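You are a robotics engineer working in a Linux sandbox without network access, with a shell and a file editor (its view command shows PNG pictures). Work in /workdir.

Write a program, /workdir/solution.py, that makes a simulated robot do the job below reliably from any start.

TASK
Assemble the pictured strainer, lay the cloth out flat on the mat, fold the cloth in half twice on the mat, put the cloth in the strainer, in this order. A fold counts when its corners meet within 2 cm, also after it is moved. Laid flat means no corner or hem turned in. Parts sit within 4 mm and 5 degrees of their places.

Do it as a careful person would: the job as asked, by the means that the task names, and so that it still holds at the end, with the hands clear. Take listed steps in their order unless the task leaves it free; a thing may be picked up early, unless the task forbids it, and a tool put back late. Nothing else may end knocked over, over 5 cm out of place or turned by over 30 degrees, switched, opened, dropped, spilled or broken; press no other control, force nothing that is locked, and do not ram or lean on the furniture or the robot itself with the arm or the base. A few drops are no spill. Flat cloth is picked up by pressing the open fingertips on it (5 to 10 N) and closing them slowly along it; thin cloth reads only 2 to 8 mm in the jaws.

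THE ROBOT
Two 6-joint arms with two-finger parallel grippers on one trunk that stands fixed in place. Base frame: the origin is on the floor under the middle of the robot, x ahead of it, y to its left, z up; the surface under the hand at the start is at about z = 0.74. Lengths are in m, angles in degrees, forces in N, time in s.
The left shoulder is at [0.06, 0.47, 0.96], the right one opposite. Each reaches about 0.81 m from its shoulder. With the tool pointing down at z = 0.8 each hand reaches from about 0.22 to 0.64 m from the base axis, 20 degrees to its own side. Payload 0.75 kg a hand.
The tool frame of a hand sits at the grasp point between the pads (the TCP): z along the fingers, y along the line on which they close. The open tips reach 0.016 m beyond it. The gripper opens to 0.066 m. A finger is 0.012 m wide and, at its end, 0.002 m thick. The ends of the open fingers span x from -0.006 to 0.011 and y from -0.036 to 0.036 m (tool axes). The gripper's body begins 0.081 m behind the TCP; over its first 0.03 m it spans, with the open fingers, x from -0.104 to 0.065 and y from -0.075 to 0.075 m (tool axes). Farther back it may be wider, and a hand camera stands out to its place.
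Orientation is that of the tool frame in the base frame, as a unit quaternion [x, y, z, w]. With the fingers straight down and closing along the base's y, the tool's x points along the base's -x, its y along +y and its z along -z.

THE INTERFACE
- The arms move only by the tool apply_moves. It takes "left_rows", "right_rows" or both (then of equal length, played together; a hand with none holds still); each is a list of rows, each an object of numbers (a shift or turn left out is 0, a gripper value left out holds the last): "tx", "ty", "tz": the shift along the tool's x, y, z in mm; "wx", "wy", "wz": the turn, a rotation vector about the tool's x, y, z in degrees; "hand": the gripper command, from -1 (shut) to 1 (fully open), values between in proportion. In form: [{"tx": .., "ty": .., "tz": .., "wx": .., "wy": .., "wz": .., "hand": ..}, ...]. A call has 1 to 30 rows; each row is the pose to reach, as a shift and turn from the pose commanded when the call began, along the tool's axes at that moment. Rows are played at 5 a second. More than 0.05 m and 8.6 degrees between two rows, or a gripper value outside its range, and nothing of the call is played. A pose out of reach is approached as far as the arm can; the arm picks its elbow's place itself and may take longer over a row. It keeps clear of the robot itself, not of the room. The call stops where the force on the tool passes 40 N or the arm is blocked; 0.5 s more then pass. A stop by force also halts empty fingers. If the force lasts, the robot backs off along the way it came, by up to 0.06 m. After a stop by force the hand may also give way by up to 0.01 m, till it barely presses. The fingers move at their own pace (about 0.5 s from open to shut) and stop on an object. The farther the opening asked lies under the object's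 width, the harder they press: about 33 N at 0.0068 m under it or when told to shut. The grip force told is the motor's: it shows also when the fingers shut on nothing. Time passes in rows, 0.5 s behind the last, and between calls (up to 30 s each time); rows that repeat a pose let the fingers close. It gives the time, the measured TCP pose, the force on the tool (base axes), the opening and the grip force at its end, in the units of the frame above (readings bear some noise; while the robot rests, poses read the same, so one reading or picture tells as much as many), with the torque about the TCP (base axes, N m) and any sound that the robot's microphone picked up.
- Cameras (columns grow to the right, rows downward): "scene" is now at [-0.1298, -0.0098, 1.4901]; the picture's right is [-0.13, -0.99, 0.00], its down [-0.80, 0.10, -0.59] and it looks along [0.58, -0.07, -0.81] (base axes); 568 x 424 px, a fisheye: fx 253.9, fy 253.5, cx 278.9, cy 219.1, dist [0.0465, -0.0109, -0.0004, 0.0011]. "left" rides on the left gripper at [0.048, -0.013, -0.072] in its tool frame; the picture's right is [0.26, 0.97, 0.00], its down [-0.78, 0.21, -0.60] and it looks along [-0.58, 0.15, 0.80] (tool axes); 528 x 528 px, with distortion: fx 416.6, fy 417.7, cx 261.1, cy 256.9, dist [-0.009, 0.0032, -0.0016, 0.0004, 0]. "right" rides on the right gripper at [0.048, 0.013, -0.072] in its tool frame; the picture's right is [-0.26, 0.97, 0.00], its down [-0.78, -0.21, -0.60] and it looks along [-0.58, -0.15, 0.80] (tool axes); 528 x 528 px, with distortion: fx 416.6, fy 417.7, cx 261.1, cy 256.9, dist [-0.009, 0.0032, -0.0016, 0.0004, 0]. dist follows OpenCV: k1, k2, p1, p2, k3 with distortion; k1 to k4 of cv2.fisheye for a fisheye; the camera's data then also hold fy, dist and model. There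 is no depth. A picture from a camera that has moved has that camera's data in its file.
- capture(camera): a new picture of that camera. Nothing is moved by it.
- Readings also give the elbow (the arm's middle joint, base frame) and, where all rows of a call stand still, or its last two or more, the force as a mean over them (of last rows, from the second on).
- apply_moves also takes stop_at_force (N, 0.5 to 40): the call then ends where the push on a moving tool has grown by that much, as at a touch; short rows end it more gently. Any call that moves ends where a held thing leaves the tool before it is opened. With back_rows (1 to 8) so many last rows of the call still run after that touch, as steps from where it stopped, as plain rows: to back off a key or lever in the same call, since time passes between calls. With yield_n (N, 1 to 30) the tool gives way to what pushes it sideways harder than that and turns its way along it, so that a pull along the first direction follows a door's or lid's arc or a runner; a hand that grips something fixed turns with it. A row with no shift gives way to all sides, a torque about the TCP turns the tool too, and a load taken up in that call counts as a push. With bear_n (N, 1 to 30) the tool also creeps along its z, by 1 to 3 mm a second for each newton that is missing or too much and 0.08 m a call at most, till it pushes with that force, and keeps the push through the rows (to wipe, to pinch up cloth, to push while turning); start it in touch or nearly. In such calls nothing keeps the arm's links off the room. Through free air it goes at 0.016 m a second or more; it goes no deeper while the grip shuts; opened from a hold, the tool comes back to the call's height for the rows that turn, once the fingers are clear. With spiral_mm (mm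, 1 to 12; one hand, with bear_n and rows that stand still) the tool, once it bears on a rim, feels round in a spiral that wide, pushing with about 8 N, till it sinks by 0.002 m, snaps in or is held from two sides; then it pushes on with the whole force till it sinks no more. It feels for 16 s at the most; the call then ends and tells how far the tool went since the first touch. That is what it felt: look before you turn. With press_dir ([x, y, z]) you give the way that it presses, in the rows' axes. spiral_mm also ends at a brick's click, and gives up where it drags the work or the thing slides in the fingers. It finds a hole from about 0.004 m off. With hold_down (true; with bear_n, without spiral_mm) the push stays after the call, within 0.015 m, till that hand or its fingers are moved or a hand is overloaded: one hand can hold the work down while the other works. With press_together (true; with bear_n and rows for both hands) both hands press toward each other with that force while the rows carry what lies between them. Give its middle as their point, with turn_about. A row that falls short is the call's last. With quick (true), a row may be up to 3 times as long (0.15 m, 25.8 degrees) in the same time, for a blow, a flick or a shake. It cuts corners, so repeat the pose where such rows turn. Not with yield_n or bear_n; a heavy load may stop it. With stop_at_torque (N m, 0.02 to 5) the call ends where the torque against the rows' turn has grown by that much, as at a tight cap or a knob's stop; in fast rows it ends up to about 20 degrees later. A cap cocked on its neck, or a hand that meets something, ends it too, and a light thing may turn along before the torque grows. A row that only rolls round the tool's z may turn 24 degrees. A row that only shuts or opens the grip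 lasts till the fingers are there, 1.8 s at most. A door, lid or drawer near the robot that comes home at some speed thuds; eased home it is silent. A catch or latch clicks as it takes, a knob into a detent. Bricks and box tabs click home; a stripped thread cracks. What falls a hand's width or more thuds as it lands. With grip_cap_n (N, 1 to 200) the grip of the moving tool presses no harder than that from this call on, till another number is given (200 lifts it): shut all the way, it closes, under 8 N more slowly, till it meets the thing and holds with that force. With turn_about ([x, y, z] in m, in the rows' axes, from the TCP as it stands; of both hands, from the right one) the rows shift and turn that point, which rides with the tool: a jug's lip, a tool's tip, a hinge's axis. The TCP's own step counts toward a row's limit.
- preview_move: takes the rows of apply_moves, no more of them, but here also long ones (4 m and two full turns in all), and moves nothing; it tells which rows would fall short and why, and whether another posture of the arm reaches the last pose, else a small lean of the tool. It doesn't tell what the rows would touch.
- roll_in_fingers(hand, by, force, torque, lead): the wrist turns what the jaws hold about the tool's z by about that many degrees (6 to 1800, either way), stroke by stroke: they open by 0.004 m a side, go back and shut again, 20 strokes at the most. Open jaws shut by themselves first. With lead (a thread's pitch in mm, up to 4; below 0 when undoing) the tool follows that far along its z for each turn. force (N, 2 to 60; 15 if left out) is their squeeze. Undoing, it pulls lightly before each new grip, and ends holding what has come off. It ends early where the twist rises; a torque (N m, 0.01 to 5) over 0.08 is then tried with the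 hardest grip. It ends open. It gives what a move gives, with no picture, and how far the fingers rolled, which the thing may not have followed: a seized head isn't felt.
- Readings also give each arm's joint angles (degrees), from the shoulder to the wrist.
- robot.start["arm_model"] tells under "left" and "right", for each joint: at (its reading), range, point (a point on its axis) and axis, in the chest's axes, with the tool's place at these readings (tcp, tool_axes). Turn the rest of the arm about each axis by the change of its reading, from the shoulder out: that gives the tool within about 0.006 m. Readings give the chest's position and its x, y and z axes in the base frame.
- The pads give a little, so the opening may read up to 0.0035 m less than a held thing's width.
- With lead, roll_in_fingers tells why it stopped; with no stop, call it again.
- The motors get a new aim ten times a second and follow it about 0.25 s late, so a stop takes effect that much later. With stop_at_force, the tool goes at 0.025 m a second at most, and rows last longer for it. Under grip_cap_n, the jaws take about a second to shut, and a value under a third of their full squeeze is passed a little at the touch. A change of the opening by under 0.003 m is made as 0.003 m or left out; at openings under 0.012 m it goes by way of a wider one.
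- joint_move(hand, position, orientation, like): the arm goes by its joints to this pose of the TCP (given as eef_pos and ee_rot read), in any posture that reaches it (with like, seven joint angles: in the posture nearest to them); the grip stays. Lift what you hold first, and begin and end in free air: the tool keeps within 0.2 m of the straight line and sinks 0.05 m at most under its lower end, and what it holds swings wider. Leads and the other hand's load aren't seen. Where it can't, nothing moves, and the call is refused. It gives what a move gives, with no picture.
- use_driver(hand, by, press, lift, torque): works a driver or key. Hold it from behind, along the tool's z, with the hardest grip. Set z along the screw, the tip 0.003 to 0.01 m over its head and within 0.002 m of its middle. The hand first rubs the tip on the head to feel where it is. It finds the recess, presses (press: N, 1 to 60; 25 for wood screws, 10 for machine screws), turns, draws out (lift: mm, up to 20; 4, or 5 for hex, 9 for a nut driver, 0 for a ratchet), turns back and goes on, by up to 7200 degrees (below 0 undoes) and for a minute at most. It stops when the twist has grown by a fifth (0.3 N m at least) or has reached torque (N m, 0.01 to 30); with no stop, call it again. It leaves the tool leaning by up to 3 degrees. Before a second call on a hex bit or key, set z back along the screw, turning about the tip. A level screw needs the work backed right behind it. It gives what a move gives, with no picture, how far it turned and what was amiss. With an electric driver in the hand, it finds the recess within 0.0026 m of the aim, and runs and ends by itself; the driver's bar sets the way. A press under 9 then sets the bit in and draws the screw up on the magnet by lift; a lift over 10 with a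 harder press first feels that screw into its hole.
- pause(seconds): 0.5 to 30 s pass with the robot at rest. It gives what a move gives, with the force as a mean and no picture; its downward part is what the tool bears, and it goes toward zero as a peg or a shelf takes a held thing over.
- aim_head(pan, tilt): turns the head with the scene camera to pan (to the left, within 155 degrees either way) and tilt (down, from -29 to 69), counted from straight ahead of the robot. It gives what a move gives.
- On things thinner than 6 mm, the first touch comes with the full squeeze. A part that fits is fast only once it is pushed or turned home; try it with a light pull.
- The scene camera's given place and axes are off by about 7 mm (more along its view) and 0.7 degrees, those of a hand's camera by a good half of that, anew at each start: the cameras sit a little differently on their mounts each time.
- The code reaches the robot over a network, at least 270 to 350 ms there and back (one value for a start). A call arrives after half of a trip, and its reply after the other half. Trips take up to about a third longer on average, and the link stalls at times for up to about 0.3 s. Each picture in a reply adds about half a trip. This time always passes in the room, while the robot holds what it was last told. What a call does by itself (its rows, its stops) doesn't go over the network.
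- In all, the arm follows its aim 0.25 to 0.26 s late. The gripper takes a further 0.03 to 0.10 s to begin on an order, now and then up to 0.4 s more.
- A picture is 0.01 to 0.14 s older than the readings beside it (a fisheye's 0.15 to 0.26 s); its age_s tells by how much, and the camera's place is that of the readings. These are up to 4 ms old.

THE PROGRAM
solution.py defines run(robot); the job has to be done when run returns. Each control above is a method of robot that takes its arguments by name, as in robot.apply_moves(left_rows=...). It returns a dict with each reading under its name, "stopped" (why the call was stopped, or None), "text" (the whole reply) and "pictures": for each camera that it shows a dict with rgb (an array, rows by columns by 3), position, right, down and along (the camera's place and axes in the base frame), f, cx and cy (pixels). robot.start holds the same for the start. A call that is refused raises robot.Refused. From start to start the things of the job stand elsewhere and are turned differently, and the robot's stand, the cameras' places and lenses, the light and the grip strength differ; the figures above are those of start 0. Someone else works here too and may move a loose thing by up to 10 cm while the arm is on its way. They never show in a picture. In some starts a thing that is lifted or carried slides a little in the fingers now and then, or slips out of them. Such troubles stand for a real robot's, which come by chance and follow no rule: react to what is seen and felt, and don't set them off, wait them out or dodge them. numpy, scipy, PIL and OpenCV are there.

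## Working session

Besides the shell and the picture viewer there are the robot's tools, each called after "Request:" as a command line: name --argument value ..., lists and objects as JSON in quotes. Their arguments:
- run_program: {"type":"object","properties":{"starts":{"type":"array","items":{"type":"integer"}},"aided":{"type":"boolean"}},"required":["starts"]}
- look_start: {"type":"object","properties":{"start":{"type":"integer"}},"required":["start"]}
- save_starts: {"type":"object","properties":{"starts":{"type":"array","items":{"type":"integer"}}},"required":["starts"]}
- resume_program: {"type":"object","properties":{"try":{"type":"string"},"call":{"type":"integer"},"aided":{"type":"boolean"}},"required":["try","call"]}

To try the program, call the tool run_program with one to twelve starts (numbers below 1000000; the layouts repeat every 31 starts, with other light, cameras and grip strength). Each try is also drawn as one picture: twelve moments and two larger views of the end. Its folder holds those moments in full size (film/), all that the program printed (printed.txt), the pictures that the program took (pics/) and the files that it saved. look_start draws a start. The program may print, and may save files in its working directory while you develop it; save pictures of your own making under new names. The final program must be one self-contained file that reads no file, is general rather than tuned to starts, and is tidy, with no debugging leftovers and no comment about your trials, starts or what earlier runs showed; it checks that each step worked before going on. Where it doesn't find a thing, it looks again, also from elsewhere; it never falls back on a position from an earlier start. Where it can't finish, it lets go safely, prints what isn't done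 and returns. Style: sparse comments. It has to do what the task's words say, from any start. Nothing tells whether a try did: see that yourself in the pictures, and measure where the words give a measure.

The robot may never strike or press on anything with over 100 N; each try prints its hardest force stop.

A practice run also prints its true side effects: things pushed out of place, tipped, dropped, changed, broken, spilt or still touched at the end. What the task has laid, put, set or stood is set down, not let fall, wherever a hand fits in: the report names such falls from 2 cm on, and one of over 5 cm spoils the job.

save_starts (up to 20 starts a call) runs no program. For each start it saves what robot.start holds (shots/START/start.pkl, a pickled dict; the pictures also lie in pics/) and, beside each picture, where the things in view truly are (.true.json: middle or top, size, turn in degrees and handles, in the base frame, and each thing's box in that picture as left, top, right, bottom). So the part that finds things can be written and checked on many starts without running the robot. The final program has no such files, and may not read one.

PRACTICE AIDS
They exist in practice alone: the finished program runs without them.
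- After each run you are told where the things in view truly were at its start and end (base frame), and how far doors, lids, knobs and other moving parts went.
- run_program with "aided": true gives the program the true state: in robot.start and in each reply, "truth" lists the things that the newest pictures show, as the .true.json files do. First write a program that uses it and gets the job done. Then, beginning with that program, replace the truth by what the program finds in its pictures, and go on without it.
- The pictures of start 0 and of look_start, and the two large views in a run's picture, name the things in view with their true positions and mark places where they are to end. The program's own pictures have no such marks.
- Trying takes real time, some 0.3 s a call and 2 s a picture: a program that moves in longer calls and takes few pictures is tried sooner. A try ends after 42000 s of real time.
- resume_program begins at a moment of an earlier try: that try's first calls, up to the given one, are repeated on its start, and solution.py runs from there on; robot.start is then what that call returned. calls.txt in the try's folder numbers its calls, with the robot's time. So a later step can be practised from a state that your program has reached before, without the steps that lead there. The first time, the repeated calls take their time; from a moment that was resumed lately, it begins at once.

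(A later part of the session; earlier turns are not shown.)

```bash
cd /workdir && cat src/20_arm.py src/90_main.py src/85_dbg.py build.py
```

```text
# ---------------------------------------------------------------- arms

JOINTS = [0, 1, 3, 4, 5, 6]
FULL_OPEN = 0.066
TIP = 0.016
# The soft joints: spring rates, sag per N m of gravity torque and half the friction band.
STIFFNESS = np.array([43.0, 265.0, 227.0, 10.4, 37.0, 10.4])
SAG = np.radians([0.0, 0.19, 0.22, 1.6, 0.6, 0.0])
BAND = np.radians([0.22, 0.58, 0.35, 0.08, 0.05, 0.2])
# Spread of the unknown errors: the arm's base pose, the joints' zeros and the camera's mount.
ERROR_SPREAD = np.r_[[0.005] * 3, [0.01] * 3, [0.015] * 3, [0.05] * 3, [0.003] * 3, [0.005] * 3]
SAFE_HEIGHT = 0.87
TRUNK = [(0.171, 0.6, 0.85), (0.15, 0.19, 0.97)]
FOREARM_RADIUS = 0.03
HAND = Shape([[(-8, -22, -30), (8, 22, 0)], [(-18, -46, -81), (18, 46, -30)], [(-35, -76, -102), (35, 76, -76)],
              [(-122, -25, -150), (0, 25, -100)], [(30, -27, -100), (65, 27, -66)], [(-35, -35, -230), (35, 35, -100)]],
             None, spacing=15)
HAND_CORNERS = np.array([corner for box in HAND.boxes for corner in itertools.product(*box.T)])


def tips(T):
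    return apply(T, [0, 0, TIP])


def hand_gap(A, B):
    return min(HAND.distance(A, apply(B, HAND.points)), HAND.distance(B, apply(A, HAND.points)))


def arm_gap(joints):
    """The least distance between the two arms' hands and forearms at these joint angles."""
    hands = [arm.tool(q) for arm, q in joints.items()]
    forearms = [np.linspace(*arm.chain(q)[1][[2, 4]], 20) for arm, q in joints.items()]
    return min(hand_gap(*hands), *(HAND.distance(T, line) - FOREARM_RADIUS for T, line in zip(hands, forearms[::-1])))


class Arm:
    """Kinematics, calibration and command state of one arm. Joint angles are as the motors read them."""

    def __init__(self, name, start):
        model = start['arm_model'][name]
        chest = np.array(start['chest position'])
        self.name = name
        self.side = 1 if name == 'left' else -1
        self.home = np.radians(model['at'])[JOINTS]
        self.limits = np.radians(model['range'])[JOINTS]
        self.points = np.array(model['point'])[JOINTS] + chest
        self.axes = unit(np.array(model['axis'])[JOINTS])
        self.tcp = pose(np.array(model['tcp']) + chest, orthonormal(np.array(model['tool_axes']).T))
        self.shoulder = self.points[1]
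        camera = View(start['pictures'][name], 1)
        self.given_mount, self.lens = inverse(self.tcp) @ camera.given, (camera.f, camera.c)
        self.set_errors(np.zeros(18))
        self.q = self.goal = self.aim = self.home.copy()
        self.lost = True
        self.way = np.zeros(6)
        self.bias = np.zeros(6)
        self.width = start[name + '_width']
        self.balance = np.ones(3)
        self.fingers = None

    def set_errors(self, errors):
        self.base = nudged(pose(self.shoulder), errors[:6]) @ pose(-self.shoulder)
        self.zeros = errors[6:12]
        self.mount = nudged(self.given_mount, errors[12:])

    def chain(self, q):
        R, t = np.eye(3), np.zeros(3)
        points, axes = np.empty((6, 3)), np.empty((6, 3))
        for i in range(6):
            points[i], axes[i] = R @ self.points[i] + t, R @ self.axes[i]
            Q = turn(axes[i] * (q[i] - self.home[i]))
            R, t = Q @ R, Q @ (t - points[i]) + points[i]
        return pose(t, R) @ self.tcp, points, axes

    def jacobian(self, q):
        T, points, axes = self.chain(q)
        return T, np.r_[np.cross(axes, T[:3, 3] - points).T, axes.T]

    def solve(self, target, q):
        """Joint angles that put the nominal chain at the target, or None."""
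        for _ in range(30):
            T, J = self.jacobian(q)
            error = difference(target, T)
            if np.abs(error).max() < 2e-5:
                return q
            step = np.linalg.solve(J.T @ J + 1e-6 * np.eye(6), J.T @ error)
            q = q + step * min(1, 0.6 / np.abs(step).max())
        return None

    def tool(self, q=None):
        """Where the tool truly is."""
        return self.base @ self.chain((self.q if q is None else q) + self.zeros)[0]

    def reach(self, T, near=None, margin=3.0):
        """Joint angles for a true tool pose, elbow up and clear of the trunk, limits and singularities, or None."""
        target = inverse(self.base) @ T
        wrist = apply(target, [0, 0, -norm(self.points[4] - self.tcp[:3, 3])])
        if (np.abs(wrist) < [0.18, 0.25, 1.09]).all():
            return None
        wrist = wrist - self.shoulder
        if norm(wrist) > norm(self.points[2] - self.shoulder) + norm(self.points[4] - self.points[2]):
            return None
        if near is None:
            q = np.radians([heading(wrist) * self.axes[0, 2], 20, 95, 0, 50, 0])
            seed, _, axes = self.chain(q)
            q[5] = difference(target, seed)[3:] @ axes[5]
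        else:
            q = near + self.zeros
        q = self.solve(target, q)
        if q is None:
            return None
        q = wrap(q, 2 * np.pi) - self.zeros
        low = np.maximum(self.limits[:, 0], np.radians([-180, -180, 22, -130, 8, -180]))
        high = np.minimum(self.limits[:, 1], np.radians([180, 180, 165, 130, 180, 180]))
        if not np.all((q > low + np.radians(margin)) & (q < high - np.radians(margin))):
            return None
        hand = np.abs(apply(self.chain(q)[0], HAND_CORNERS))
        return None if any((hand < np.add(box, 0.001 * margin)).all(1).any() for box in TRUNK) else q

    def command(self, q, force):
        """The joint command that brings the arm to q against gravity and friction, and pushes with force."""
        T, points, axes = self.chain(q)
        masses = [((points[1] + points[2]) / 2, 0.8, 1), ((points[2] + points[4]) / 2, 0.7, 2),
                  (points[4] + 0.09 * T[:3, 2], 0.6, 5)]
        gravity = sum((np.cross(p - points, -9.8 * m * UP) * axes).sum(1) * (np.arange(6) <= last)
                      for p, m, last in masses)
        torque = np.cross(axes, T[:3, 3] - points) @ force
        return q - SAG * gravity + BAND * self.way + self.bias + torque / STIFFNESS

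    def read(self, reply):
        q = np.radians(reply[self.name + '_joint angles'])[JOINTS]
        T, J = self.jacobian(q)
        error = np.array(reply[self.name + '_eef_pos']) - T[:3, 3]
        self.q = q + J[:3].T @ np.linalg.solve(J[:3] @ J[:3].T + 0.01 * np.eye(3), error)
        self.width = reply[self.name + '_width']
        self.grip_force = reply[self.name + '_grasp_force']

    def bearing(self, p):
        return heading(np.asarray(p)[:2] - self.shoulder[:2])

    def drawn_in(self, T, distance):
        return shifted(T, -toward(self.bearing(T[:3, 3])) * distance)

    def leaned_out(self, R, p, degrees):
        return turn(np.cross(toward(self.bearing(p)), UP) * np.radians(degrees)) @ R

    def viewpoint(self, target, R, distance, pixel_row=-0.2):
        """The tool pose from which the hand camera sees the target, a little off the fingers' side of the picture."""
        ray = R @ self.mount[:3, :3] @ unit([0, pixel_row, 1])
        return pose(target - ray * distance - R @ self.mount[:3, 3], R)


class Rig:
    """The robot: both arms, in true poses, and the cameras."""

    def __init__(self, robot):
        self.robot = robot
        self.left, self.right = self.arms = Arm('left', robot.start), Arm('right', robot.start)
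        self.scene_error = np.zeros(6)
        self.scene_balance = np.ones(3)
        self.stopped = None
        self.holding = []

    def other(self, arm):
        return self.right if arm is self.left else self.left

    def take(self, reply):
        for arm in self.arms:
            arm.read(reply)
        self.stopped = reply['stopped'] or next((line for line in reply['text'].splitlines() if 'out of reach' in line), None)

    def look(self, arm=None):
        """A picture of the arm's hand camera, or of the scene camera."""
        name = arm.name if arm else 'scene'
        picture = self.robot.capture(camera=name)['pictures'][name]
        if arm is None:
            view = View(picture, self.scene_balance)
            view.T = nudged(view.given, self.scene_error)
        else:
            view = View(picture, arm.balance, arm.fingers)
            q = arm.solve(view.given @ inverse(arm.given_mount), arm.q)
            view.q = arm.q = arm.q if q is None else q
            view.T = arm.tool() @ arm.mount
        view.arm = arm
        dbg_view(view)  # DBG
        return view

    def rise(self, arm, height, width=None):
        """Straight up, drawing in toward the shoulder if the arm would not reach."""
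        T = arm.tool(arm.goal)
        for inward in np.arange(0, 0.2, 0.01):
            goal = arm.drawn_in(shifted(T, UP * height), inward)
            if arm.reach(goal, arm.goal) is not None:
                return self.move(arm, goal, step=0.025, width=width)

    def look_at(self, arm, target, yaw, lean, distance, pixel_row=-0.1):
        """A picture of the target from the reachable pose nearest to the wanted one."""
        for extra in (0, 4, 8, 12, 16, 20, 24, 28, 32, 36, 40, 45, 50, -8, -16, -24):
            R = arm.leaned_out(tool_down(yaw, lean), target, extra)
            T = arm.viewpoint(target, R, distance + 0.002 * max(extra, 0), pixel_row)
            if T[2, 3] > SAFE_HEIGHT and arm.reach(T, margin=4) is not None and self.way({arm: T}):
                self.go({arm: T})
                return [self.look(arm)]
        return []

    def rest(self, seconds):
        self.take(self.robot.pause(seconds=seconds))

    def sync(self, arm, q):
        """Go to q by a joint move, after which the commanded pose is known."""
        arm.way, arm.bias = np.sign(q - arm.q), np.zeros(6)
        aim = arm.command(q, np.zeros(3))
        T = arm.chain(aim)[0]
        with contextlib.suppress(self.robot.Refused):
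            self.take(self.robot.joint_move(hand=arm.name, position=T[:3, 3].tolist(),
                                            orientation=Rotation.from_matrix(T[:3, :3]).as_quat().tolist(),
                                            like=np.insert(np.degrees(aim), 2, 0.0).tolist()))
            arm.goal, arm.aim, arm.lost = q, aim, False

    def play(self, paths, widths=None, forces=None, **options):
        """Follow joint paths of equal length. Widths and forces may be given per arm, as one value or one per row."""
        count = len(next(iter(paths.values())))
        aims, grips = {}, {}
        for arm, path in paths.items():
            push = np.broadcast_to((forces or {}).get(arm, np.zeros(3)), (count, 3))
            aims[arm] = [arm.aim]
            for before, q, force in zip([arm.goal] + list(path), path, push):
                arm.way = np.where(np.abs(q - before) > np.radians(0.03), np.sign(q - before), arm.way)
                aims[arm].append(arm.command(q, force))
            if (widths or {}).get(arm) is not None:
                grips[arm] = np.broadcast_to(widths[arm], count)
            arm.goal = path[-1]
        rows = []
        for i in range(count):
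            steps = [difference(arm.chain(a[i + 1])[0], arm.chain(a[i])[0]) for arm, a in aims.items()]
            parts = int(max(max(norm(s[:3]) / 0.048, np.degrees(norm(s[3:])) / 8.3) for s in steps)) + 1
            rows += [(i, {arm: a[i] + (a[i + 1] - a[i]) * k / parts for arm, a in aims.items()})
                     for k in range(1, parts + 1)]
        for first in range(0, len(rows), 30):
            batch = rows[first:first + 30]
            call = {arm.name + '_rows': [self.row(arm, row[arm], grips[arm][i] if arm in grips else None)
                                         for i, row in batch] for arm in paths}
            self.take(self.robot.apply_moves(**call, **options))
            for arm in paths:
                arm.aim = batch[-1][1][arm]
            dbg_play(self, paths, forces, first + 30 >= len(rows))  # DBG
            if self.stopped:
                for arm in paths:
                    arm.goal, arm.lost, arm.bias = arm.q, True, np.zeros(6)
                    arm.aim = arm.command(arm.q, np.zeros(3))
                return False
        return True

    @staticmethod
    def row(arm, aim, width):
        step = inverse(arm.chain(arm.aim)[0]) @ arm.chain(aim)[0]
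        values = np.r_[step[:3, 3] * 1000, np.degrees(rotvec(step[:3, :3]))]
        row = dict(zip(('tx', 'ty', 'tz', 'wx', 'wy', 'wz'), values.tolist()))
        if width is not None:
            row['hand'] = float(np.clip(2 * width / FULL_OPEN - 1, -1, 1))
        return row

    @staticmethod
    def lines(routes, step, begin=None):
        """Joint paths along straight lines through each arm's poses, all arms passing them together."""
        paths = {arm: [begin[arm] if begin else arm.goal] for arm in routes}
        for leg in zip(*routes.values()):
            starts = [arm.tool(paths[arm][-1]) for arm in routes]
            moves = [difference(T, S) for T, S in zip(leg, starts)]
            count = int(max(max(norm(m[:3]) / step, np.degrees(norm(m[3:])) / 7) for m in moves)) + 1
            for arm, S, m in zip(routes, starts, moves):
                for k in range(1, count + 1):
                    T = nudged(S, m * k / count)
                    detours = (D for d in np.arange(0, 0.08, 0.003) for D in (arm.drawn_in(T, d), shifted(T, [d / 2, 0, 0])))
                    q = next((q for q in (arm.reach(D, paths[arm][-1], margin=0) for D in detours) if q is not None), None)
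                    if q is None or np.abs(q - paths[arm][-1]).max() > 1:
                        raise Failed(f'the {arm.name} arm does not reach its way')
                    paths[arm].append(q)
        return {arm: path[1:] for arm, path in paths.items()}

    def follow(self, routes, step=0.035, **options):
        for arm, route in routes.items():
            arm.bias = arm.bias * np.exp(-norm(route[-1][:3, 3] - arm.tool(arm.goal)[:3, 3]) / 0.1)
        return self.play(self.lines(routes, step), **options)

    def move(self, arm, *poses, step=0.035, width=None, force=np.zeros(3), **options):
        return self.follow({arm: poses}, step, widths={arm: width}, forces={arm: force}, **options)

    def travel(self, goals, widths=None):
        """Free moves by the joints, for hands that are above the things on the table."""
        paths = {}
        for arm, T in goals.items():
            q = arm.reach(T, margin=0)
            if q is None:
                raise Failed(f'the {arm.name} arm does not reach its goal')
            if arm.lost:
                self.sync(arm, arm.q)
            paths[arm], arm.bias = q, np.zeros(6)
        count = 1
        for arm, q in paths.items():
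            marks = [arm.tool(arm.goal + (q - arm.goal) * t) for t in np.linspace(0, 1, 9)]
            moves = np.array([difference(b, a) for a, b in zip(marks, marks[1:])])
            count = max(count, int(8 * max(norm(moves[:, :3]).max() / 0.044, np.degrees(norm(moves[:, 3:]).max()) / 7.8)) + 1)
        return self.play({arm: np.linspace(arm.goal, q, count + 1)[1:] for arm, q in paths.items()},
                         widths if isinstance(widths, dict) else dict.fromkeys(paths, widths))
< truncated lines 307-333 >
...         way = self.way(goals)
            dbg('NO WAY') if not way else None  # DBG
            if way and all(self.travel(stage, widths) for stage in way):
                return
            for arm in set(self.arms) - set(self.holding):
                with contextlib.suppress(Failed):
                    self.move(arm, shifted(arm.tool(arm.goal), [0, 0.05 * arm.side, 0]))
        raise Failed('the hands are in each other\'s way')

    def settle(self, arms, tolerance=0.001, turn_tolerance=0.5, tries=4):
        """Correct what sag and friction have left between the arms and their goals."""
        for _ in range(tries):
            off = [arm for arm in arms if not self.arrived(arm, tolerance, turn_tolerance)]
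            if not off:
                return True
            for arm in off:
                error = arm.goal - arm.q
                error[np.abs(error) < np.radians([0.05, 0.05, 0.05, 0.12, 0.08, 0.25])] = 0
                arm.way = np.where(error * arm.way > 0, arm.way, np.where(error == 0, arm.way, np.sign(error) * 0.9))
                arm.bias = arm.bias + 0.7 * np.clip(error, -0.04, 0.04)
            self.play({arm: [arm.goal] for arm in off})
        return all(self.arrived(arm, tolerance, turn_tolerance) for arm in arms)

    @staticmethod
    def arrived(arm, tolerance, turn_tolerance):
        error = difference(arm.tool(arm.goal), arm.tool())
        return norm(error[:3]) < tolerance and np.degrees(norm(error[3:])) < turn_tolerance

    def grip(self, arms, width, force=np.zeros(3), **options):
        return self.play({arm: [arm.goal] for arm in arms}, {arm: width for arm in arms},
                         {arm: force for arm in arms}, **options)

    @staticmethod
    def parked(arm):
        return pose([0.34, 0.56 * arm.side, 0.98], tool_down(0))

    def park(self, *arms):
        away = [arm for arm in arms or self.arms if norm(difference(arm.tool(), self.parked(arm))) > 0.05 or arm.width < 0.06]
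        if away:
            self.go({arm: self.parked(arm) for arm in away})



# ---------------------------------------------------------------- the job

STEPS = ['assemble the strainer', 'lay the cloth flat', 'fold the cloth twice', 'put the cloth in the strainer']


def do_laundry(work, done):
    """A cloth that does not come out neatly is laid flat again; each time the limits are eased a little."""
    work.last_seen = work.find()
    for ease in (0, 0.001, 0.003, 0.006, 0.02):
        del done[1:]
        sight = work.spread(work.last_seen, work.loose)
        dbg_cloth('FLAT', work)  # DBG
        done.append(STEPS[1])
        work.attempt(work.find_strainer)
        sight = work.fold_twice(sight, ease)
        if sight and is_folded(sight, 2, ease):
            done.append(STEPS[2])
            work.attempt(work.find_strainer)
            if work.stow(sight, ease) and work.lies_in_sieve(ease):
                return done.append(STEPS[3])
        dbg('AGAIN', ease)  # DBG
    raise Failed('the cloth did not come out neatly')


def run(robot):
    rig, done = Rig(robot), []
    try:
        mat = calibrate(rig)
        sieve = assemble(rig, mat)
        done.append(STEPS[0])
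        dbg_keep(rig, mat, sieve)  # DBG
        do_laundry(Laundry(rig, mat, sieve), done)
    except (Failed, robot.Refused) as trouble:
        dbg('FAILED', traceback.format_exc())  # DBG
        print(f'Stopped because {trouble}. Not done: {", ".join(STEPS[len(done):])}.')
    with contextlib.suppress(Failed, robot.Refused):
        rig.park()

# ---- debugging (development builds only)
import pickle, time, os, traceback, gc, ctypes
LIBC = ctypes.CDLL(None); LIBC.mallopt(-3, 131072); LIBC.mallopt(-1, 131072); LIBC.mallopt(-8, 1)
DBG = dict(pics_on=True, zed=None, hems=0, limit=1500, calls=[], notes=[], t=0.0, truth={}, n=0, pics=0, file=None, draw=os.environ.get('DRAW'))
np.set_printoptions(suppress=True, precision=4, linewidth=200)


def dbg(*a):
    if DBG['file'] is None:
        DBG['file'] = open(os.environ.get('DBGLOG', 'dbg.txt'), 'w')
    print(f"[{DBG['n']} {DBG['t']:.0f}s p{DBG['pics']}]", *[np.round(x, 4) if isinstance(x, (float, np.ndarray)) else x for x in a], file=DBG['file'], flush=True)


def note(tag, **k):
    DBG['notes'].append((tag, DBG['n'], k))


def dbg_view(view):
    view.index = DBG['pics']
    note('view', index=view.index, T=view.T, arm=view.arm.name if view.arm else None, cloth=DBG['truth'].get('cloth'))


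def dbg_play(rig, paths, forces, last):
    if rig.stopped:
        dbg('STOPPED', rig.stopped)
    for arm in paths:
        if last:
            note('play', arm=arm.name, goal=arm.goal, q=arm.q, aim=arm.aim, way=arm.way, bias=arm.bias, n=len(paths[arm]), force=(forces or {}).get(arm), T=arm.tool(), G=arm.tool(arm.goal), width=arm.width)


def dbg_fit(pairs, T, seen, agree):
    if DBG['draw']:
        ims = {}
        for (shape, view), e in zip(pairs, seen):
            k = 3 if view.fisheye else 1.5
            if view not in ims:
                ims[view] = cv2.resize(np.ascontiguousarray(view.raw[..., ::-1]), None, fx=k, fy=k, interpolation=cv2.INTER_CUBIC)
            for pts, col in ((shape.outline(view, T)[1], (255, 0, 0)), (e[1], (0, 0, 255))):
                for u in pts:
                    cv2.circle(ims[view], tuple(int(x) for x in np.clip(((u + .5) * k - .5) * 8, -9999, 99999)), 9, col, -1, cv2.LINE_AA, 3)
        DBG['fits'] = DBG.get('fits', 0) + 1
        for view, im in ims.items():
            cv2.putText(im, f'{agree:.2f}', (5, 40), 0, 0.8, (0, 255, 255), 2)
            cv2.imwrite(f"{DBG['draw']}/fit_{DBG['fits']:03d}_{view.index:03d}.png", im)


def mm(d):
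    return np.round(np.asarray(d) * ([1000] * 3 + [57.3] * 3)[:np.shape(d)[-1]], 1)


def dbg_image(name, im):
    if DBG['draw']:
        cv2.imwrite(f"{DBG['draw']}/{name}_{DBG['pics']:03d}.png", im)


def truth(name):
    return DBG['truth'].get(name)


class Recorder:
    def __init__(s, robot):
        s.robot, s.start, s.Refused = robot, robot.start, robot.Refused
        s.keep(robot.start)

    def keep(s, r):
        DBG['t'] = r.get('time_s', DBG['t'])
        names = {t['name'] for t in r.get('truth') or []}
        for n in names:
            DBG['truth'][n] = [t for t in r['truth'] if t['name'] == n]

    def __getattr__(s, name):
        def call(**k):
            try:
                r = getattr(s.robot, name)(**k)
            except s.Refused as e:
                DBG['calls'].append((name, k, str(e))); dbg('REFUSED', name, e)
                raise
            if name == 'capture':
                gc.collect(); LIBC.malloc_trim(0)
            DBG['n'] += 1; DBG["pics"] += len(r.get("pictures", {})); s.keep(r)
            DBG['calls'].append((name, k, {a: (b if a != 'pictures' else {c: {x: y for x, y in p.items() if x != 'rgb'} for c, p in b.items()}) for a, b in r.items()}))
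            if 'sound' in r['text'] or 'heard' in r['text']:
                dbg('SOUND', [l for l in r['text'].split('\n') if 'sound' in l or 'heard' in l])
            return r
        return call


def recorded(fn):
    def run(robot):
        t0 = time.process_time()
        try:
            fn(Recorder(robot))
        except Overtime:
            dbg('OVERTIME')
        except BaseException:
            dbg(traceback.format_exc())
            raise
        finally:
            dbg('cpu', time.process_time() - t0)
            if not os.environ.get('DBGLOG'):
                pickle.dump((robot.start, DBG['calls'], DBG['notes']), open('log.pkl', 'wb'))
    return run



def last_force(arm):
    return [c for c in DBG['calls'] if not isinstance(c[2], str)][-1][2].get(arm.name + '_ft_force')


def dbg_sight(s):
    note('sight', views=[v.index for v in s.views], centre=s.plan.points[s.plan.shape[0] // 2, s.plan.shape[1] // 2], cloth=DBG['truth'].get('cloth'))
    if DBG['draw']:
        ims = []
        for v in s.views:
            rgb, seen = s.plan.map(v, v.rgb)
            im = np.ascontiguousarray(np.uint8(np.clip(rgb * seen[..., None], 0, 255))[..., ::-1])
            c = np.round(s.plan.cell(s.outline)).astype(int)
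            im[c[:, 0], c[:, 1]] = (255, 0, 0)
            ims.append(im[::-1, ::-1])
        cv2.imwrite(f"{DBG['draw']}/sight_{DBG['pics']:03d}.png", np.hstack(ims))


SIGS = {0: (.275, .09, 1.066), 1: (.363, .208, 1.044), 2: (.418, .251, .985), 3: (.281, .069, 1.068), 4: (.328, .13, .984), 5: (.343, .087, 1.006), 6: (.333, .12, 1.039), 7: (.328, .132, 1.026), 8: (.275, .091, 1.062), 9: (.324, .144, 1.061), 10: (.336, .111, 1.033), 11: (.355, .221, 1.027), 12: (.374, .239, .985), 13: (.322, .146, 1.0), 14: (.321, .15, 1.04), 15: (.261, .126, 1.073)}


def which(robot):
    return min(SIGS, key=lambda s: norm(np.array(SIGS[s]) - robot.start['left_eef_pos']))


def true_corners(mat):
    c = np.array(truth('cloth')[0]['own_corners'])
    return apply(mat, c - truth('mat')[0]['top'])


def show(tag, mat):
    c = true_corners(mat)
    dbg(tag, 'open', truth('cloth')[0]['lies_open'], 'top', truth('cloth')[0]['top_z'], np.round((c - [0, mat[1, 3], MAT_TOP]) * 1000).astype(int).tolist(),
        'sides', np.round(norm(c - np.roll(c, -1, 0)) * 1000).astype(int))
    return c


def restore(robot):
    import zlib, base64
    states = pickle.loads(zlib.decompress(base64.b64decode(STATES)))
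    st = states[min(states, key=lambda k: abs(k - robot.start['time_s']))] if robot.start['time_s'] else states[-1 - which(robot)]
    rig = Rig.__new__(Rig)
    rig.robot, rig.stopped, rig.holding = robot, None, []
    rig.left, rig.right = rig.arms = Arm.__new__(Arm), Arm.__new__(Arm)
    rig.scene_error, rig.scene_balance = st['scene']
    for arm, name in zip(rig.arms, ('left', 'right')):
        arm.lens = (np.array([417., 417.]), np.array([261., 257.]))
        arm.__dict__.update(st['arms'][name])
    rig.rest(0.5)
    for arm in rig.arms:
        arm.goal, arm.lost = arm.q, True
    DBG['truth'] = {**st['truth'], **DBG['truth']}
    dbg('restored', st['start'])
    note('cal', mat=st['mat'], cams={a.name: (a.balance, a.fingers) for a in rig.arms} | {'scene': (rig.scene_balance, None)}, true_mat=np.array(truth('mat')[0]['top']))
    return rig, st['mat'], st['sieve']



def dbg_cloth(tag, work, pairs=None):
    if not truth('cloth'):
        return
    c = true_corners(work.mat)
    DBG['corners'] = c
    if pairs is None:
        return show(tag, work.mat)
    dbg(tag, 'open', truth('cloth')[0]['lies_open'], 'gaps', [(mm(c[a] - c[b]).round().astype(int).tolist(), int(round((c[a, 2] - MAT_TOP) * 1000))) for a, b in pairs],
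        'most', int(1000 * norm(c[:, None] - c[None]).max()), mm(c - [0, work.mat[1, 3], MAT_TOP]).round().astype(int).tolist())


def dbg_ids(work, p, count=1):
    return np.argsort(norm(true_corners(work.mat)[:, :2] - p[:2]))[:count].tolist() if truth('cloth') else [0] * count


def dbg_off(work, p):
    return int(1000 * norm(true_corners(work.mat)[:, :2] - p[:2]).min()) if truth('cloth') else -1


def dbg_widths(work):
    return [round(arm.width * 1000, 1) for arm in work.rig.arms]


class Overtime(Exception):
    pass


def dbg_time():
    if DBG['t'] > DBG['limit'] or os.path.exists('/workdir/STOP'):
        raise Overtime


def dbg_pairs(work, crease, closing):
    """Each corner on one side of the crease with the corner nearest to its mirror image."""
    if not truth('cloth'):
        return []
    c, n = true_corners(work.mat), toward(closing)
    side = (c - crease) @ n
    order = np.argsort(side)
    mirror = c - 2 * side[:, None] * n
    a, b = order[:2]; p, q = order[2:]
    return [(a, p), (b, q)] if norm(mirror[a] - c[p]) + norm(mirror[b] - c[q]) < norm(mirror[a] - c[q]) + norm(mirror[b] - c[p]) else [(a, q), (b, p)]


def dbg_flat(work):
    c = true_corners(work.mat)
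    return truth('cloth')[0]['lies_open'] >= 0.94 and norm(c - np.roll(c, -1, 0)).min() > 0.244 and np.ptp(norm(c - np.roll(c, -1, 0))) < 0.025


def dbg_mark(work, quad):
    if truth('cloth'):
        nl, nr, fr, fl = [dbg_ids(work, p)[0] for p in quad]
        DBG['zed'] = (fr, nr), (fl, nl)
        dbg_cloth('marked', work)


def dbg_layers(tag, work):
    """Held pair, free pair (top minus bottom), held minus free, heights from the bottom layer up."""
    if not truth('cloth') or not DBG['zed']:
        return dbg('Z', tag, dbg_widths(work))
    c = true_corners(work.mat)
    (hb, ht), (fb, ft) = DBG['zed']
    i = lambda v: np.round(np.asarray(v) * 1000).astype(int).tolist()
    held, free = (c[hb] + c[ht]) / 2, (c[fb] + c[ft]) / 2
    dbg('Z', tag, 'held', i(c[ht] - c[hb]), 'free', i(c[ft] - c[fb]), 'h-f', i(held - free), 'h', i(held[:2] - [work.middle[0] - MAT_HALF, work.middle[1]]),
        'z', i(c[[fb, ft, ht, hb], 2] - MAT_TOP), 'most', int(1000 * norm(c[:, None] - c[None]).max()), dbg_widths(work))


def dbg_trouble(step):
    def run(*a):
        try:
            return step(*a)
        except Overtime:
            raise
        except Exception as e:
            dbg('TROUBLE', repr(e), [f.name for f in traceback.extract_tb(e.__traceback__)][1:])
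            raise
    return run


def dbg_lower_tip(arm):
    return round(1000 * (apply(arm.tool(), [[0, y * (arm.width / 2 + 0.002), TIP] for y in (1, -1)])[:, 2].min() - TABLE), 1)


def dbg_keep(rig, mat, sieve):
    dbg('ASSEMBLED')
    if not os.environ.get('DBGLOG'):
        pickle.dump((DBG['t'], dict(start=which(rig.robot), scene=(rig.scene_error, rig.scene_balance), arms={a.name: dict(a.__dict__) for a in rig.arms},
                                    mat=mat, sieve=sieve, truth=DBG['truth'])), open('state.pkl', 'wb'))
    note('cal', mat=mat, cams={a.name: (a.balance, a.fingers) for a in rig.arms} | {'scene': (rig.scene_balance, None)}, true_mat=truth('mat') and np.array(truth('mat')[0]['top']))
"""build.py MAIN [final | RUN:CALL...]: concatenates src/ with the given main into solution.py; starts embed stored calibrations"""
import sys,glob,re,pickle,zlib,base64
main=sys.argv[1]; final=sys.argv[2:]==['final']
parts=[f for f in sorted(glob.glob('/workdir/src/[0-8]*.py')) if not(final and 'dbg' in f)]+main.split('+')
s=''.join(open(f).read() for f in parts)
if final: s=''.join(l for l in s.splitlines(True) if not l.rstrip().endswith('# DBG')); s=re.sub(r'\n{4,}','\n\n\n',s).rstrip()+'\n'
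else:
    states={}
    for spec in sys.argv[2:]:
        if spec=='fresh':
            for g in glob.glob('/workdir/state/*.pkl'):
                st=pickle.load(open(g,'rb'))[1]; states[-1-st['start']]=dict(st,truth={'mat':st['truth']['mat']})
            continue
        run,call=spec.split(':'); t=[float(l.split()[1]) for l in open(f'/workdir/runs/{run}/calls.txt') if l.split()[0]==call][0]
        states[t]=pickle.load(open(f"/workdir/state/{re.search(r'start([0-9]+)',run)[1]}.pkl",'rb'))[1]
    s+='\n\nrun = recorded(run)\nSTATES = '+repr(base64.b64encode(zlib.compress(pickle.dumps(states))).decode())+'\n'
open('/workdir/solution.py','w').write(s); compile(s,'solution.py','exec')
```

```bash
cd /workdir && sed -n 300,336p src/20_arm.py; cat src/30_calibration.py src/40_parts.py
```

```text
        count = 1
        for arm, q in paths.items():
            marks = [arm.tool(arm.goal + (q - arm.goal) * t) for t in np.linspace(0, 1, 9)]
            moves = np.array([difference(b, a) for a, b in zip(marks, marks[1:])])
            count = max(count, int(8 * max(norm(moves[:, :3]).max() / 0.044, np.degrees(norm(moves[:, 3:]).max()) / 7.8)) + 1)
        return self.play({arm: np.linspace(arm.goal, q, count + 1)[1:] for arm, q in paths.items()},
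                         widths if isinstance(widths, dict) else dict.fromkeys(paths, widths))

    def way(self, goals):
        """Stages of free moves to the goals in which the arms keep apart, or None."""
        def apart(stages):
            joints = [{arm: arm.goal for arm in self.arms}]
            for stage in stages:
                joints.append(joints[-1] | {arm: arm.reach(T, margin=0) for arm, T in stage.items()})
            return all(q is not None for qs in joints for q in qs.values()) and all(
                arm_gap({arm: a[arm] + (b[arm] - a[arm]) * t for arm in a}) > least
                for a, b in zip(joints, joints[1:]) for t in np.linspace(0.1, 1, 12))

        least = min(0.008, arm_gap({arm: arm.goal for arm in self.arms}))
        free = [arm for arm in self.arms if arm not in self.holding]
        back = {arm: shifted(arm.tool(arm.goal), [0, 0.09 * arm.side, 0.01]) for arm in free}
        short = {arm: shifted(T, [0, 0.09 * arm.side, 0.01]) for arm, T in goals.items()}
        parked = {arm: self.parked(arm) for arm in free}
        ways = [[goals], [short, goals], [back, goals], [back, short, goals], [parked, goals], [back, parked, goals],
                [parked, short, goals]]
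        return next(filter(apart, ways), None)

    def go(self, goals, widths=FULL_OPEN):
        """Free moves at a safe height; a free arm makes room."""
        for _ in range(3):
            for arm in self.arms:
                if arm not in self.holding and tips(arm.tool())[2] < SAFE_HEIGHT - 0.025:
                    self.rise(arm, SAFE_HEIGHT - tips(arm.tool(arm.goal))[2])
            way = self.way(goals)
            dbg('NO WAY') if not way else None  # DBG
            if way and all(self.travel(stage, widths) for stage in way):
                return


# ---------------------------------------------------------------- calibration on the mat

ON_TABLE = [0.02, 0.02, 1e-5, 1e-5, 1e-5, 0.1]
MAT = Shape([[(-175, -175, -4), (175, 175, 0)]], woodiness, lambda p: np.abs(p[:, :2]).min(1) < 155, spacing=10)
MAT_OFF_SIEVE = Shape(MAT.boxes * 1000, woodiness, lambda p: (np.abs(p[:, :2]).min(1) < 155) & (p[:, 1] < 140), spacing=10)
MAT_HALF = 0.175
MAT_COLOUR = np.exp([0.24, 0.0, -0.44])
# Point looked at (from the mat's middle, y toward the arm), yaw from the arm's bearing, lean, sideways lean, distance.
CALIBRATION_VIEWS = [(-0.02, 0.03, 0, 5, 0, 0.42), (-0.10, 0.10, -50, -15, 10, 0.30), (0.04, 0.08, 45, 0, -15, 0.30),
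                     (-0.06, 0.02, 10, 25, 0, 0.24), (-0.08, 0.08, 95, -10, -20, 0.32), (0.03, 0.10, -90, -10, 22, 0.28),
                     (-0.10, 0.11, 0, -28, 0, 0.24), (0.00, 0.02, -35, 12, 25, 0.34)]


def mat_in(view):
    plan = Plan([0.5, 0, MAT_TOP], 0.4, 0.7, 0.005)
    bands = [(1, 0, 170, 0, 170), (-0.4, 182, 205, 0, 170), (-0.4, 0, 170, 182, 205)]
    return best_pose(plan, *search(plan, hull(plan, [view], woodiness), bands, range(-42, 45, 3)), MAT_TOP)


def find_mat(rig):
    for tilt in (45, 52, 38):
        rig.take(rig.robot.aim_head(pan=0, tilt=tilt))
        view = rig.look()
        T, score = mat_in(view)
        dbg('mat', score, T[:3, 3], heading(T[:, 0]))  # DBG
        if score > 0.45:
            return T, view
    raise Failed('the mat was not found')


def white_balance(views, mat):
    plan = Plan(mat[:3, 3], 0.13, 0.13, 0.01)
    colours = np.concatenate([rgb[seen] for rgb, seen in (plan.map(view, view.raw) for view in views)])
    colours = colours[(colours.max(1) < 245) & (colours.min(1) > 40)]
    if len(colours) < 50:
        return np.ones(3)
    return np.clip(MAT_COLOUR / np.median(colours / colours[:, 1:2], 0), 0.85, 1.15)


def cork_matches(views, mat, span):
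    """Pairs of rays, from two views each, that meet the same spot of the mat's grain."""
    plan, half = Plan(mat[:3, 3], 0.19, 0.19, 0.0008), 20
    grain, clear, detail = [], [], []
    for view in views:
        grey, wood, seen = plan.map(view, view.raw[..., 1:].mean(2), woodiness(view))
        detail.append((view.eye[2] - MAT_TOP) / norm(plan.points - view.eye) ** 2)
        good = seen & (blur(wood, 2) > 0.3) & (detail[-1] > 1.2)
        grain.append((blur(grey, 1.2) - blur(grey, 5)) * good)
        clear.append(cv2.erode(good.astype(np.uint8), np.ones((2 * half + 7,) * 2)))
    spots = [[] for _ in views]
    pairs = []
    for i, j in itertools.product(range(62, plan.shape[0] - 61, 35), repeat=2):
        seen = [k for k in range(len(views)) if clear[k][i, j]]
        if len(seen) < 2:
            continue
        first = max(seen, key=lambda k: detail[k][i, j])
        patch = grain[first][i - half:i + half + 1, j - half:j + half + 1]
        spots[first].append((i, j))
        for k in set(seen) - {first}:
            wide = half + span
            score = cv2.matchTemplate(grain[k][i - wide:i + wide + 1, j - wide:j + wide + 1], patch, cv2.TM_CCOEFF_NORMED)
            a, b = np.unravel_index(np.argmax(score), score.shape)
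            if score[a, b] > 0.45 and 0 < min(a, b) and max(a, b) < 2 * span:
                fine = [(s[0] - s[2]) / (2 * (s[0] - 2 * s[1] + s[2]) - 1e-9) for s in (score[a - 1:a + 2, b], score[a, b - 1:b + 2])]
                spots[k].append((i + a - span + fine[0], j + b - span + fine[1]))
                pairs.append([(first, len(spots[first]) - 1), (k, len(spots[k]) - 1)])
    rays = [view.own_rays(view.project(plan.place(s))) if s else np.zeros((0, 3)) for view, s in zip(views, spots)]
    offsets = np.cumsum([0] + [len(s) for s in spots])
    return rays, np.array([[offsets[k] + n for k, n in pair] for pair in pairs], int).reshape(-1, 2)


def calibrate(rig):
    """Find the errors of both arms and all cameras from pictures of the mat. Returns the mat's pose."""
    rig.park()
    mat, scene = find_mat(rig)
    rig.scene_balance = white_balance([scene], mat)
    views = []
    for arm in rig.arms:
        own = []
        for dx, dy, yaw, lean, sideways, distance in CALIBRATION_VIEWS:
            for inward in np.arange(0, 0.2, 0.02):
                target = mat[:3, 3] + [dx, dy * arm.side, 0]
                target -= toward(arm.bearing(target)) * inward
                look = arm.bearing(target) + yaw * arm.side
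                R = turn(toward(look) * np.radians(-sideways * arm.side)) @ tool_down(look, lean)
                T = arm.viewpoint(target, R, distance)
                if arm.reach(T, margin=6) is not None:
                    rig.travel({arm: T})
                    own.append(rig.look(arm))
                    break
        rig.park(arm)
        brightest = np.sort([blur(view.raw.max(2), 1) for view in own], 0)[-2]
        arm.fingers = cv2.dilate(cv2.morphologyEx((brightest < 105).astype(np.uint8), cv2.MORPH_OPEN, disc(4)), disc(4)) > 0
        arm.balance = white_balance(own, mat)
        for view in own:
            view.hidden = arm.fingers
            view.develop(arm.balance)
        views += own
    scene.develop(rig.scene_balance)

    def use(x):
        for arm, errors in zip(rig.arms, (x[:18], x[18:36])):
            arm.set_errors(errors * ERROR_SPREAD)
        for view in views:
            view.T = view.arm.tool(view.q) @ view.arm.mount
        rig.scene_error = x[36:42] * np.r_[[0.006] * 3, [0.01] * 3]
        scene.T = nudged(scene.given, rig.scene_error)
        return nudged(mat, np.r_[x[42:44] * 0.03, 0, 0, 0, x[44] * 0.05])

    def residuals(x):
        S = use(x)
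        r = [misfit(view, S, edges) / 2 for view, edges in zip(views + [scene], outlines)]
        if len(pairs):
            spots = np.concatenate([view.land(own, MAT_TOP) for view, own in zip(views, rays)])
            r.append((spots[pairs[:, 0]] - spots[pairs[:, 1]])[:, :2].ravel() / 0.0008)
        return np.concatenate(r)

    x = np.zeros(45)
    x = x + DBG.get('x0', 0)  # DBG
    for coarse in (MAT_OFF_SIEVE, MAT, MAT_OFF_SIEVE, MAT):
        pairs = []
        for reach, span, scale in ((0.06, 0, 15), (0.04, 0, 6), (0.025, 0, 3), (0.012, 0, 2),
                                   (0.006, 24, 2), (0.004, 16, 1), (0.003, 6, 0.4)):
            S = use(x)
            outlines = [(MAT if span else coarse).edges(view, S, reach, innermost=True) for view in views + [scene]]
            if span:
                rays, pairs = cork_matches(views, S, span)
            x = least_squares(residuals, x, scale, 3)
            dbg('calib', reach, len(pairs), np.median(np.abs(residuals(x))), np.percentile(np.abs(residuals(x)), 90))  # DBG
        if np.percentile(np.abs(residuals(x)), 90) < 1.2:
            break
    if np.median(np.abs(residuals(x))) > 0.6:
        raise Failed('the arms could not be calibrated on the mat')
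    dbg('errors', x, use(x)[:3, 3])  # DBG
    return use(x)



# ---------------------------------------------------------------- the parts of the strainer

def mirrored(*boxes):
    """The boxes and their mirror images in y."""
    return list(boxes) + [[(a[0], -b[1], a[2]), (b[0], -a[1], b[2])] for a, b in boxes]


def frame(outer, inner, low, high):
    return mirrored([(-outer, inner, low), (outer, outer, high)]) + [
        [(inner, -outer, low), (outer, outer, high)], [(-outer, -outer, low), (-inner, outer, high)]]


def off_notches(p):
    return (np.abs(p[:, :2]).min(1) < 100) & ((np.abs(p[:, 0]) > 100) | (np.abs(wrap(p[:, 0], 75)) > 13))


def lit_blue(view):
    return blueness(view) + view.light


def lit_wood(view):
    return 0.5 * woodiness(view) + view.light


# Each part's origin is in the middle of its underside. Rails and notches run along y.
DISH = Shape(frame(120, 113, 0, 50), blueness)
DISH_RIM = Shape([[(-120, -120, 47.5), (120, 120, 48)], [(-118, -118, 48), (118, 118, 50)]], lit_blue, off_notches)
RAIL = Shape([[(-8, -136, 8), (8, 136, 24)]] + mirrored([(-8, 122, 0), (8, 136, 8)], [(-8, 110, 24), (8, 136, 34)]), woodiness)
SIEVE = Shape(frame(108, 101, 0, 36), woodiness, lambda p: (np.abs(p[:, :2]).max(1) > 107) & ((p[:, 2] > 1) | off_notches(p)))
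SIEVE_RIM = Shape(frame(108, 101, 35.5, 36), lit_wood, lambda p: (p[:, 2] > 35.9) & (np.abs(p[:, :2]).max(1) < 102))
RAIL_SEATS = [pose([x, 0, 0.034]) for x in (-0.075, 0, 0.075)]
SIEVE_SEAT = pose([0, 0, 0.051])
MESH_HEIGHT = 0.011
ASKEW = np.r_[0.01, 0.01, 0.01, np.radians([8, 8, 4])]


def dish_in(views, centre, half_x, half_y):
    plan = Plan(at(centre, TABLE + 0.04), half_x, half_y, 0.004)
    image = cv2.morphologyEx(hull(plan, views, blueness), cv2.MORPH_CLOSE, disc(5))
    bands = [(1, 0, 116, 0, 116), (-0.4, 128, 148, 0, 116), (-0.4, 0, 116, 128, 148)]
    return best_pose(plan, *search(plan, image, bands, range(-42, 45, 3)))


def find_dish(rig, rails):
    """The dish's pose, and a picture from above it. The rails are those seated on it."""
    for tilt in (45, 52):
        rig.take(rig.robot.aim_head(pan=0, tilt=tilt))
        T, score = dish_in([rig.look()], [0.48, -0.2], 0.26, 0.5)
        if score > 0.3:
            views = rig.look_at(rig.right, at(T[:3, 3], 0.79), 0, -18, 0.37, -0.2)
            guesses = [shifted(T, [dx, 0, 0]) for dx in ((0, -0.03, 0.03, -0.06, 0.06) if rails else (0,))]
            T, agree = max((fit([DISH_RIM], views, S, ON_TABLE, (0.02, 0.01, 0.004, 0.002), [(RAIL, S @ seat) for seat in rails])
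                            for S in guesses), key=lambda found: found[1])
            dbg('dish', score, agree, T[:3, 3], heading(T[:, 0]), truth('stoneware dish'))  # DBG
            if agree > 0.4:
                return T, views
            rig.park(rig.right)
    raise Failed('the dish was not found')


def rail_guesses(views, plan, alike, allowed, least):
    """Poses at which a long wooden bar shows at the plan's height, with their scores, the likeliest first."""
    image = hull(plan, views, woodiness, alike)
    dbg_image(f'rails{plan.z:.3f}', np.uint8(image * 255))  # DBG
    bands = [(1, 0, 5, 0, 132), (-0.5, 14, 20, 0, 132), (-0.2, 0, 6, 142, 156)]
    score, angle = search(plan, image, bands, np.arange(-90, 90, 1.5))
    score[~allowed | (plan.points[..., 0] < 0.25)] = 0
    while score.max() > least:
        T, value = best_pose(plan, score, angle, plan.z - 0.018)
        score[np.all(np.abs(apply(inverse(T), plan.points)[..., :2]) < [0.014, 0.2], -1)] = 0
        yield T, value


def square_distance(T, points):
    return np.abs(apply(inverse(T), points)[..., :2]).max(-1)


def rails_on_table(views, dish, mat, count, others):
    plan = Plan([0.58, dish[1, 3], TABLE + 0.018], 0.42, 0.42, 0.002)
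    rails = []
    guesses = rail_guesses(views, plan, [(MAT, mat)], square_distance(dish, plan.points) > 0.125, 0.45)
    for T, score in itertools.islice(guesses, count + 3):
        T, agree = fit([RAIL], views, T, ON_TABLE, (0.008, 0.004, 0.002), others + [(RAIL, S) for S in rails])
        dbg('rail', score, agree, T[:3, 3], heading(T[:, 0]))  # DBG
        if agree > 0.3 and square_distance(dish, apply(T, RAIL.points)).min() > 0.112:
            rails.append(T)
        if len(rails) == count:
            break
    return rails


def rail_on_dish(views, dish, mat, others):
    """A rail that has fallen on the dish, or None."""
    best = 0.85, None
    for height in (0.046, 0.058, 0.034, 0.022):
        plan = Plan(dish[:3, 3] + UP * (height + 0.018), 0.3, 0.3, 0.002)
        guesses = rail_guesses(views, plan, [(MAT, mat)] + others[1:], square_distance(dish, plan.points) < 0.19, 0.25)
        for T, score in itertools.islice(guesses, 2):
            T, agree = fit([RAIL], views, T, ASKEW, (0.016, 0.012, 0.008, 0.004, 0.002), others)
            dbg('fallen', height, score, agree, T[:3, 3], heading(T[:, 0]), T[:3, 2])  # DBG
            best = max(best, (score + agree, T), key=lambda found: found[0])
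    return best[1]


def find_sieve(views, centre, z, half=0.3):
    """The sieve's pose, up to a quarter turn, where it stands at height z."""
    plan = Plan(at(centre, z + 0.036), half, half, 0.002)
    light, wood, seen = plan.map(views[0], views[0].light, woodiness(views[0]))
    ridge = ramp(light - cv2.morphologyEx(light, cv2.MORPH_ERODE, disc(4)), 0.1, 0.5) * wood * seen
    bands = [(0.5, 101, 108, 0, 104), (0.5, 0, 104, 101, 108), (-0.5, 0, 85, 0, 85)]
    T, score = best_pose(plan, *search(plan, ridge, bands, np.arange(-45, 45, 1.5)), z)
    T, agree = fit([SIEVE_RIM], views, T, ON_TABLE, (0.006, 0.003, 0.002))
    dbg_image('sieve', np.uint8(ridge * 255))  # DBG
    dbg('sieve', score, agree, T[:3, 3], heading(T[:, 0]), truth('strainer'))  # DBG
    return T if score > 0.3 and agree > 0.5 else None


def notch_contrast(views, sieve):
    """How much darker or less wooden the notches' places are than the wall beside them, on the walls at +y and -y."""
    values = [0.0]
    for view, side in itertools.product(views, (1, -1)):
        if side * apply(inverse(sieve), view.eye)[1] < 0.16:
            continue
        for x in (-75, 0, 75):
            spots = [[[x + dx + fine, 108 * side, z] for fine in (-3, 0, 3) for z in (2.5, 4, 5.5)] for dx in (0, -17, 17)]
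            pixels = view.project(apply(sieve, np.array(spots) / 1000))
            if view.sample(~view.hidden, pixels).min() > 0.99:
                notch, before, after = view.sample(view.light + 2 * view.red, pixels).mean(1)
                values.append(min(before, after) - notch)
    return np.median(values[1:] or values)
```

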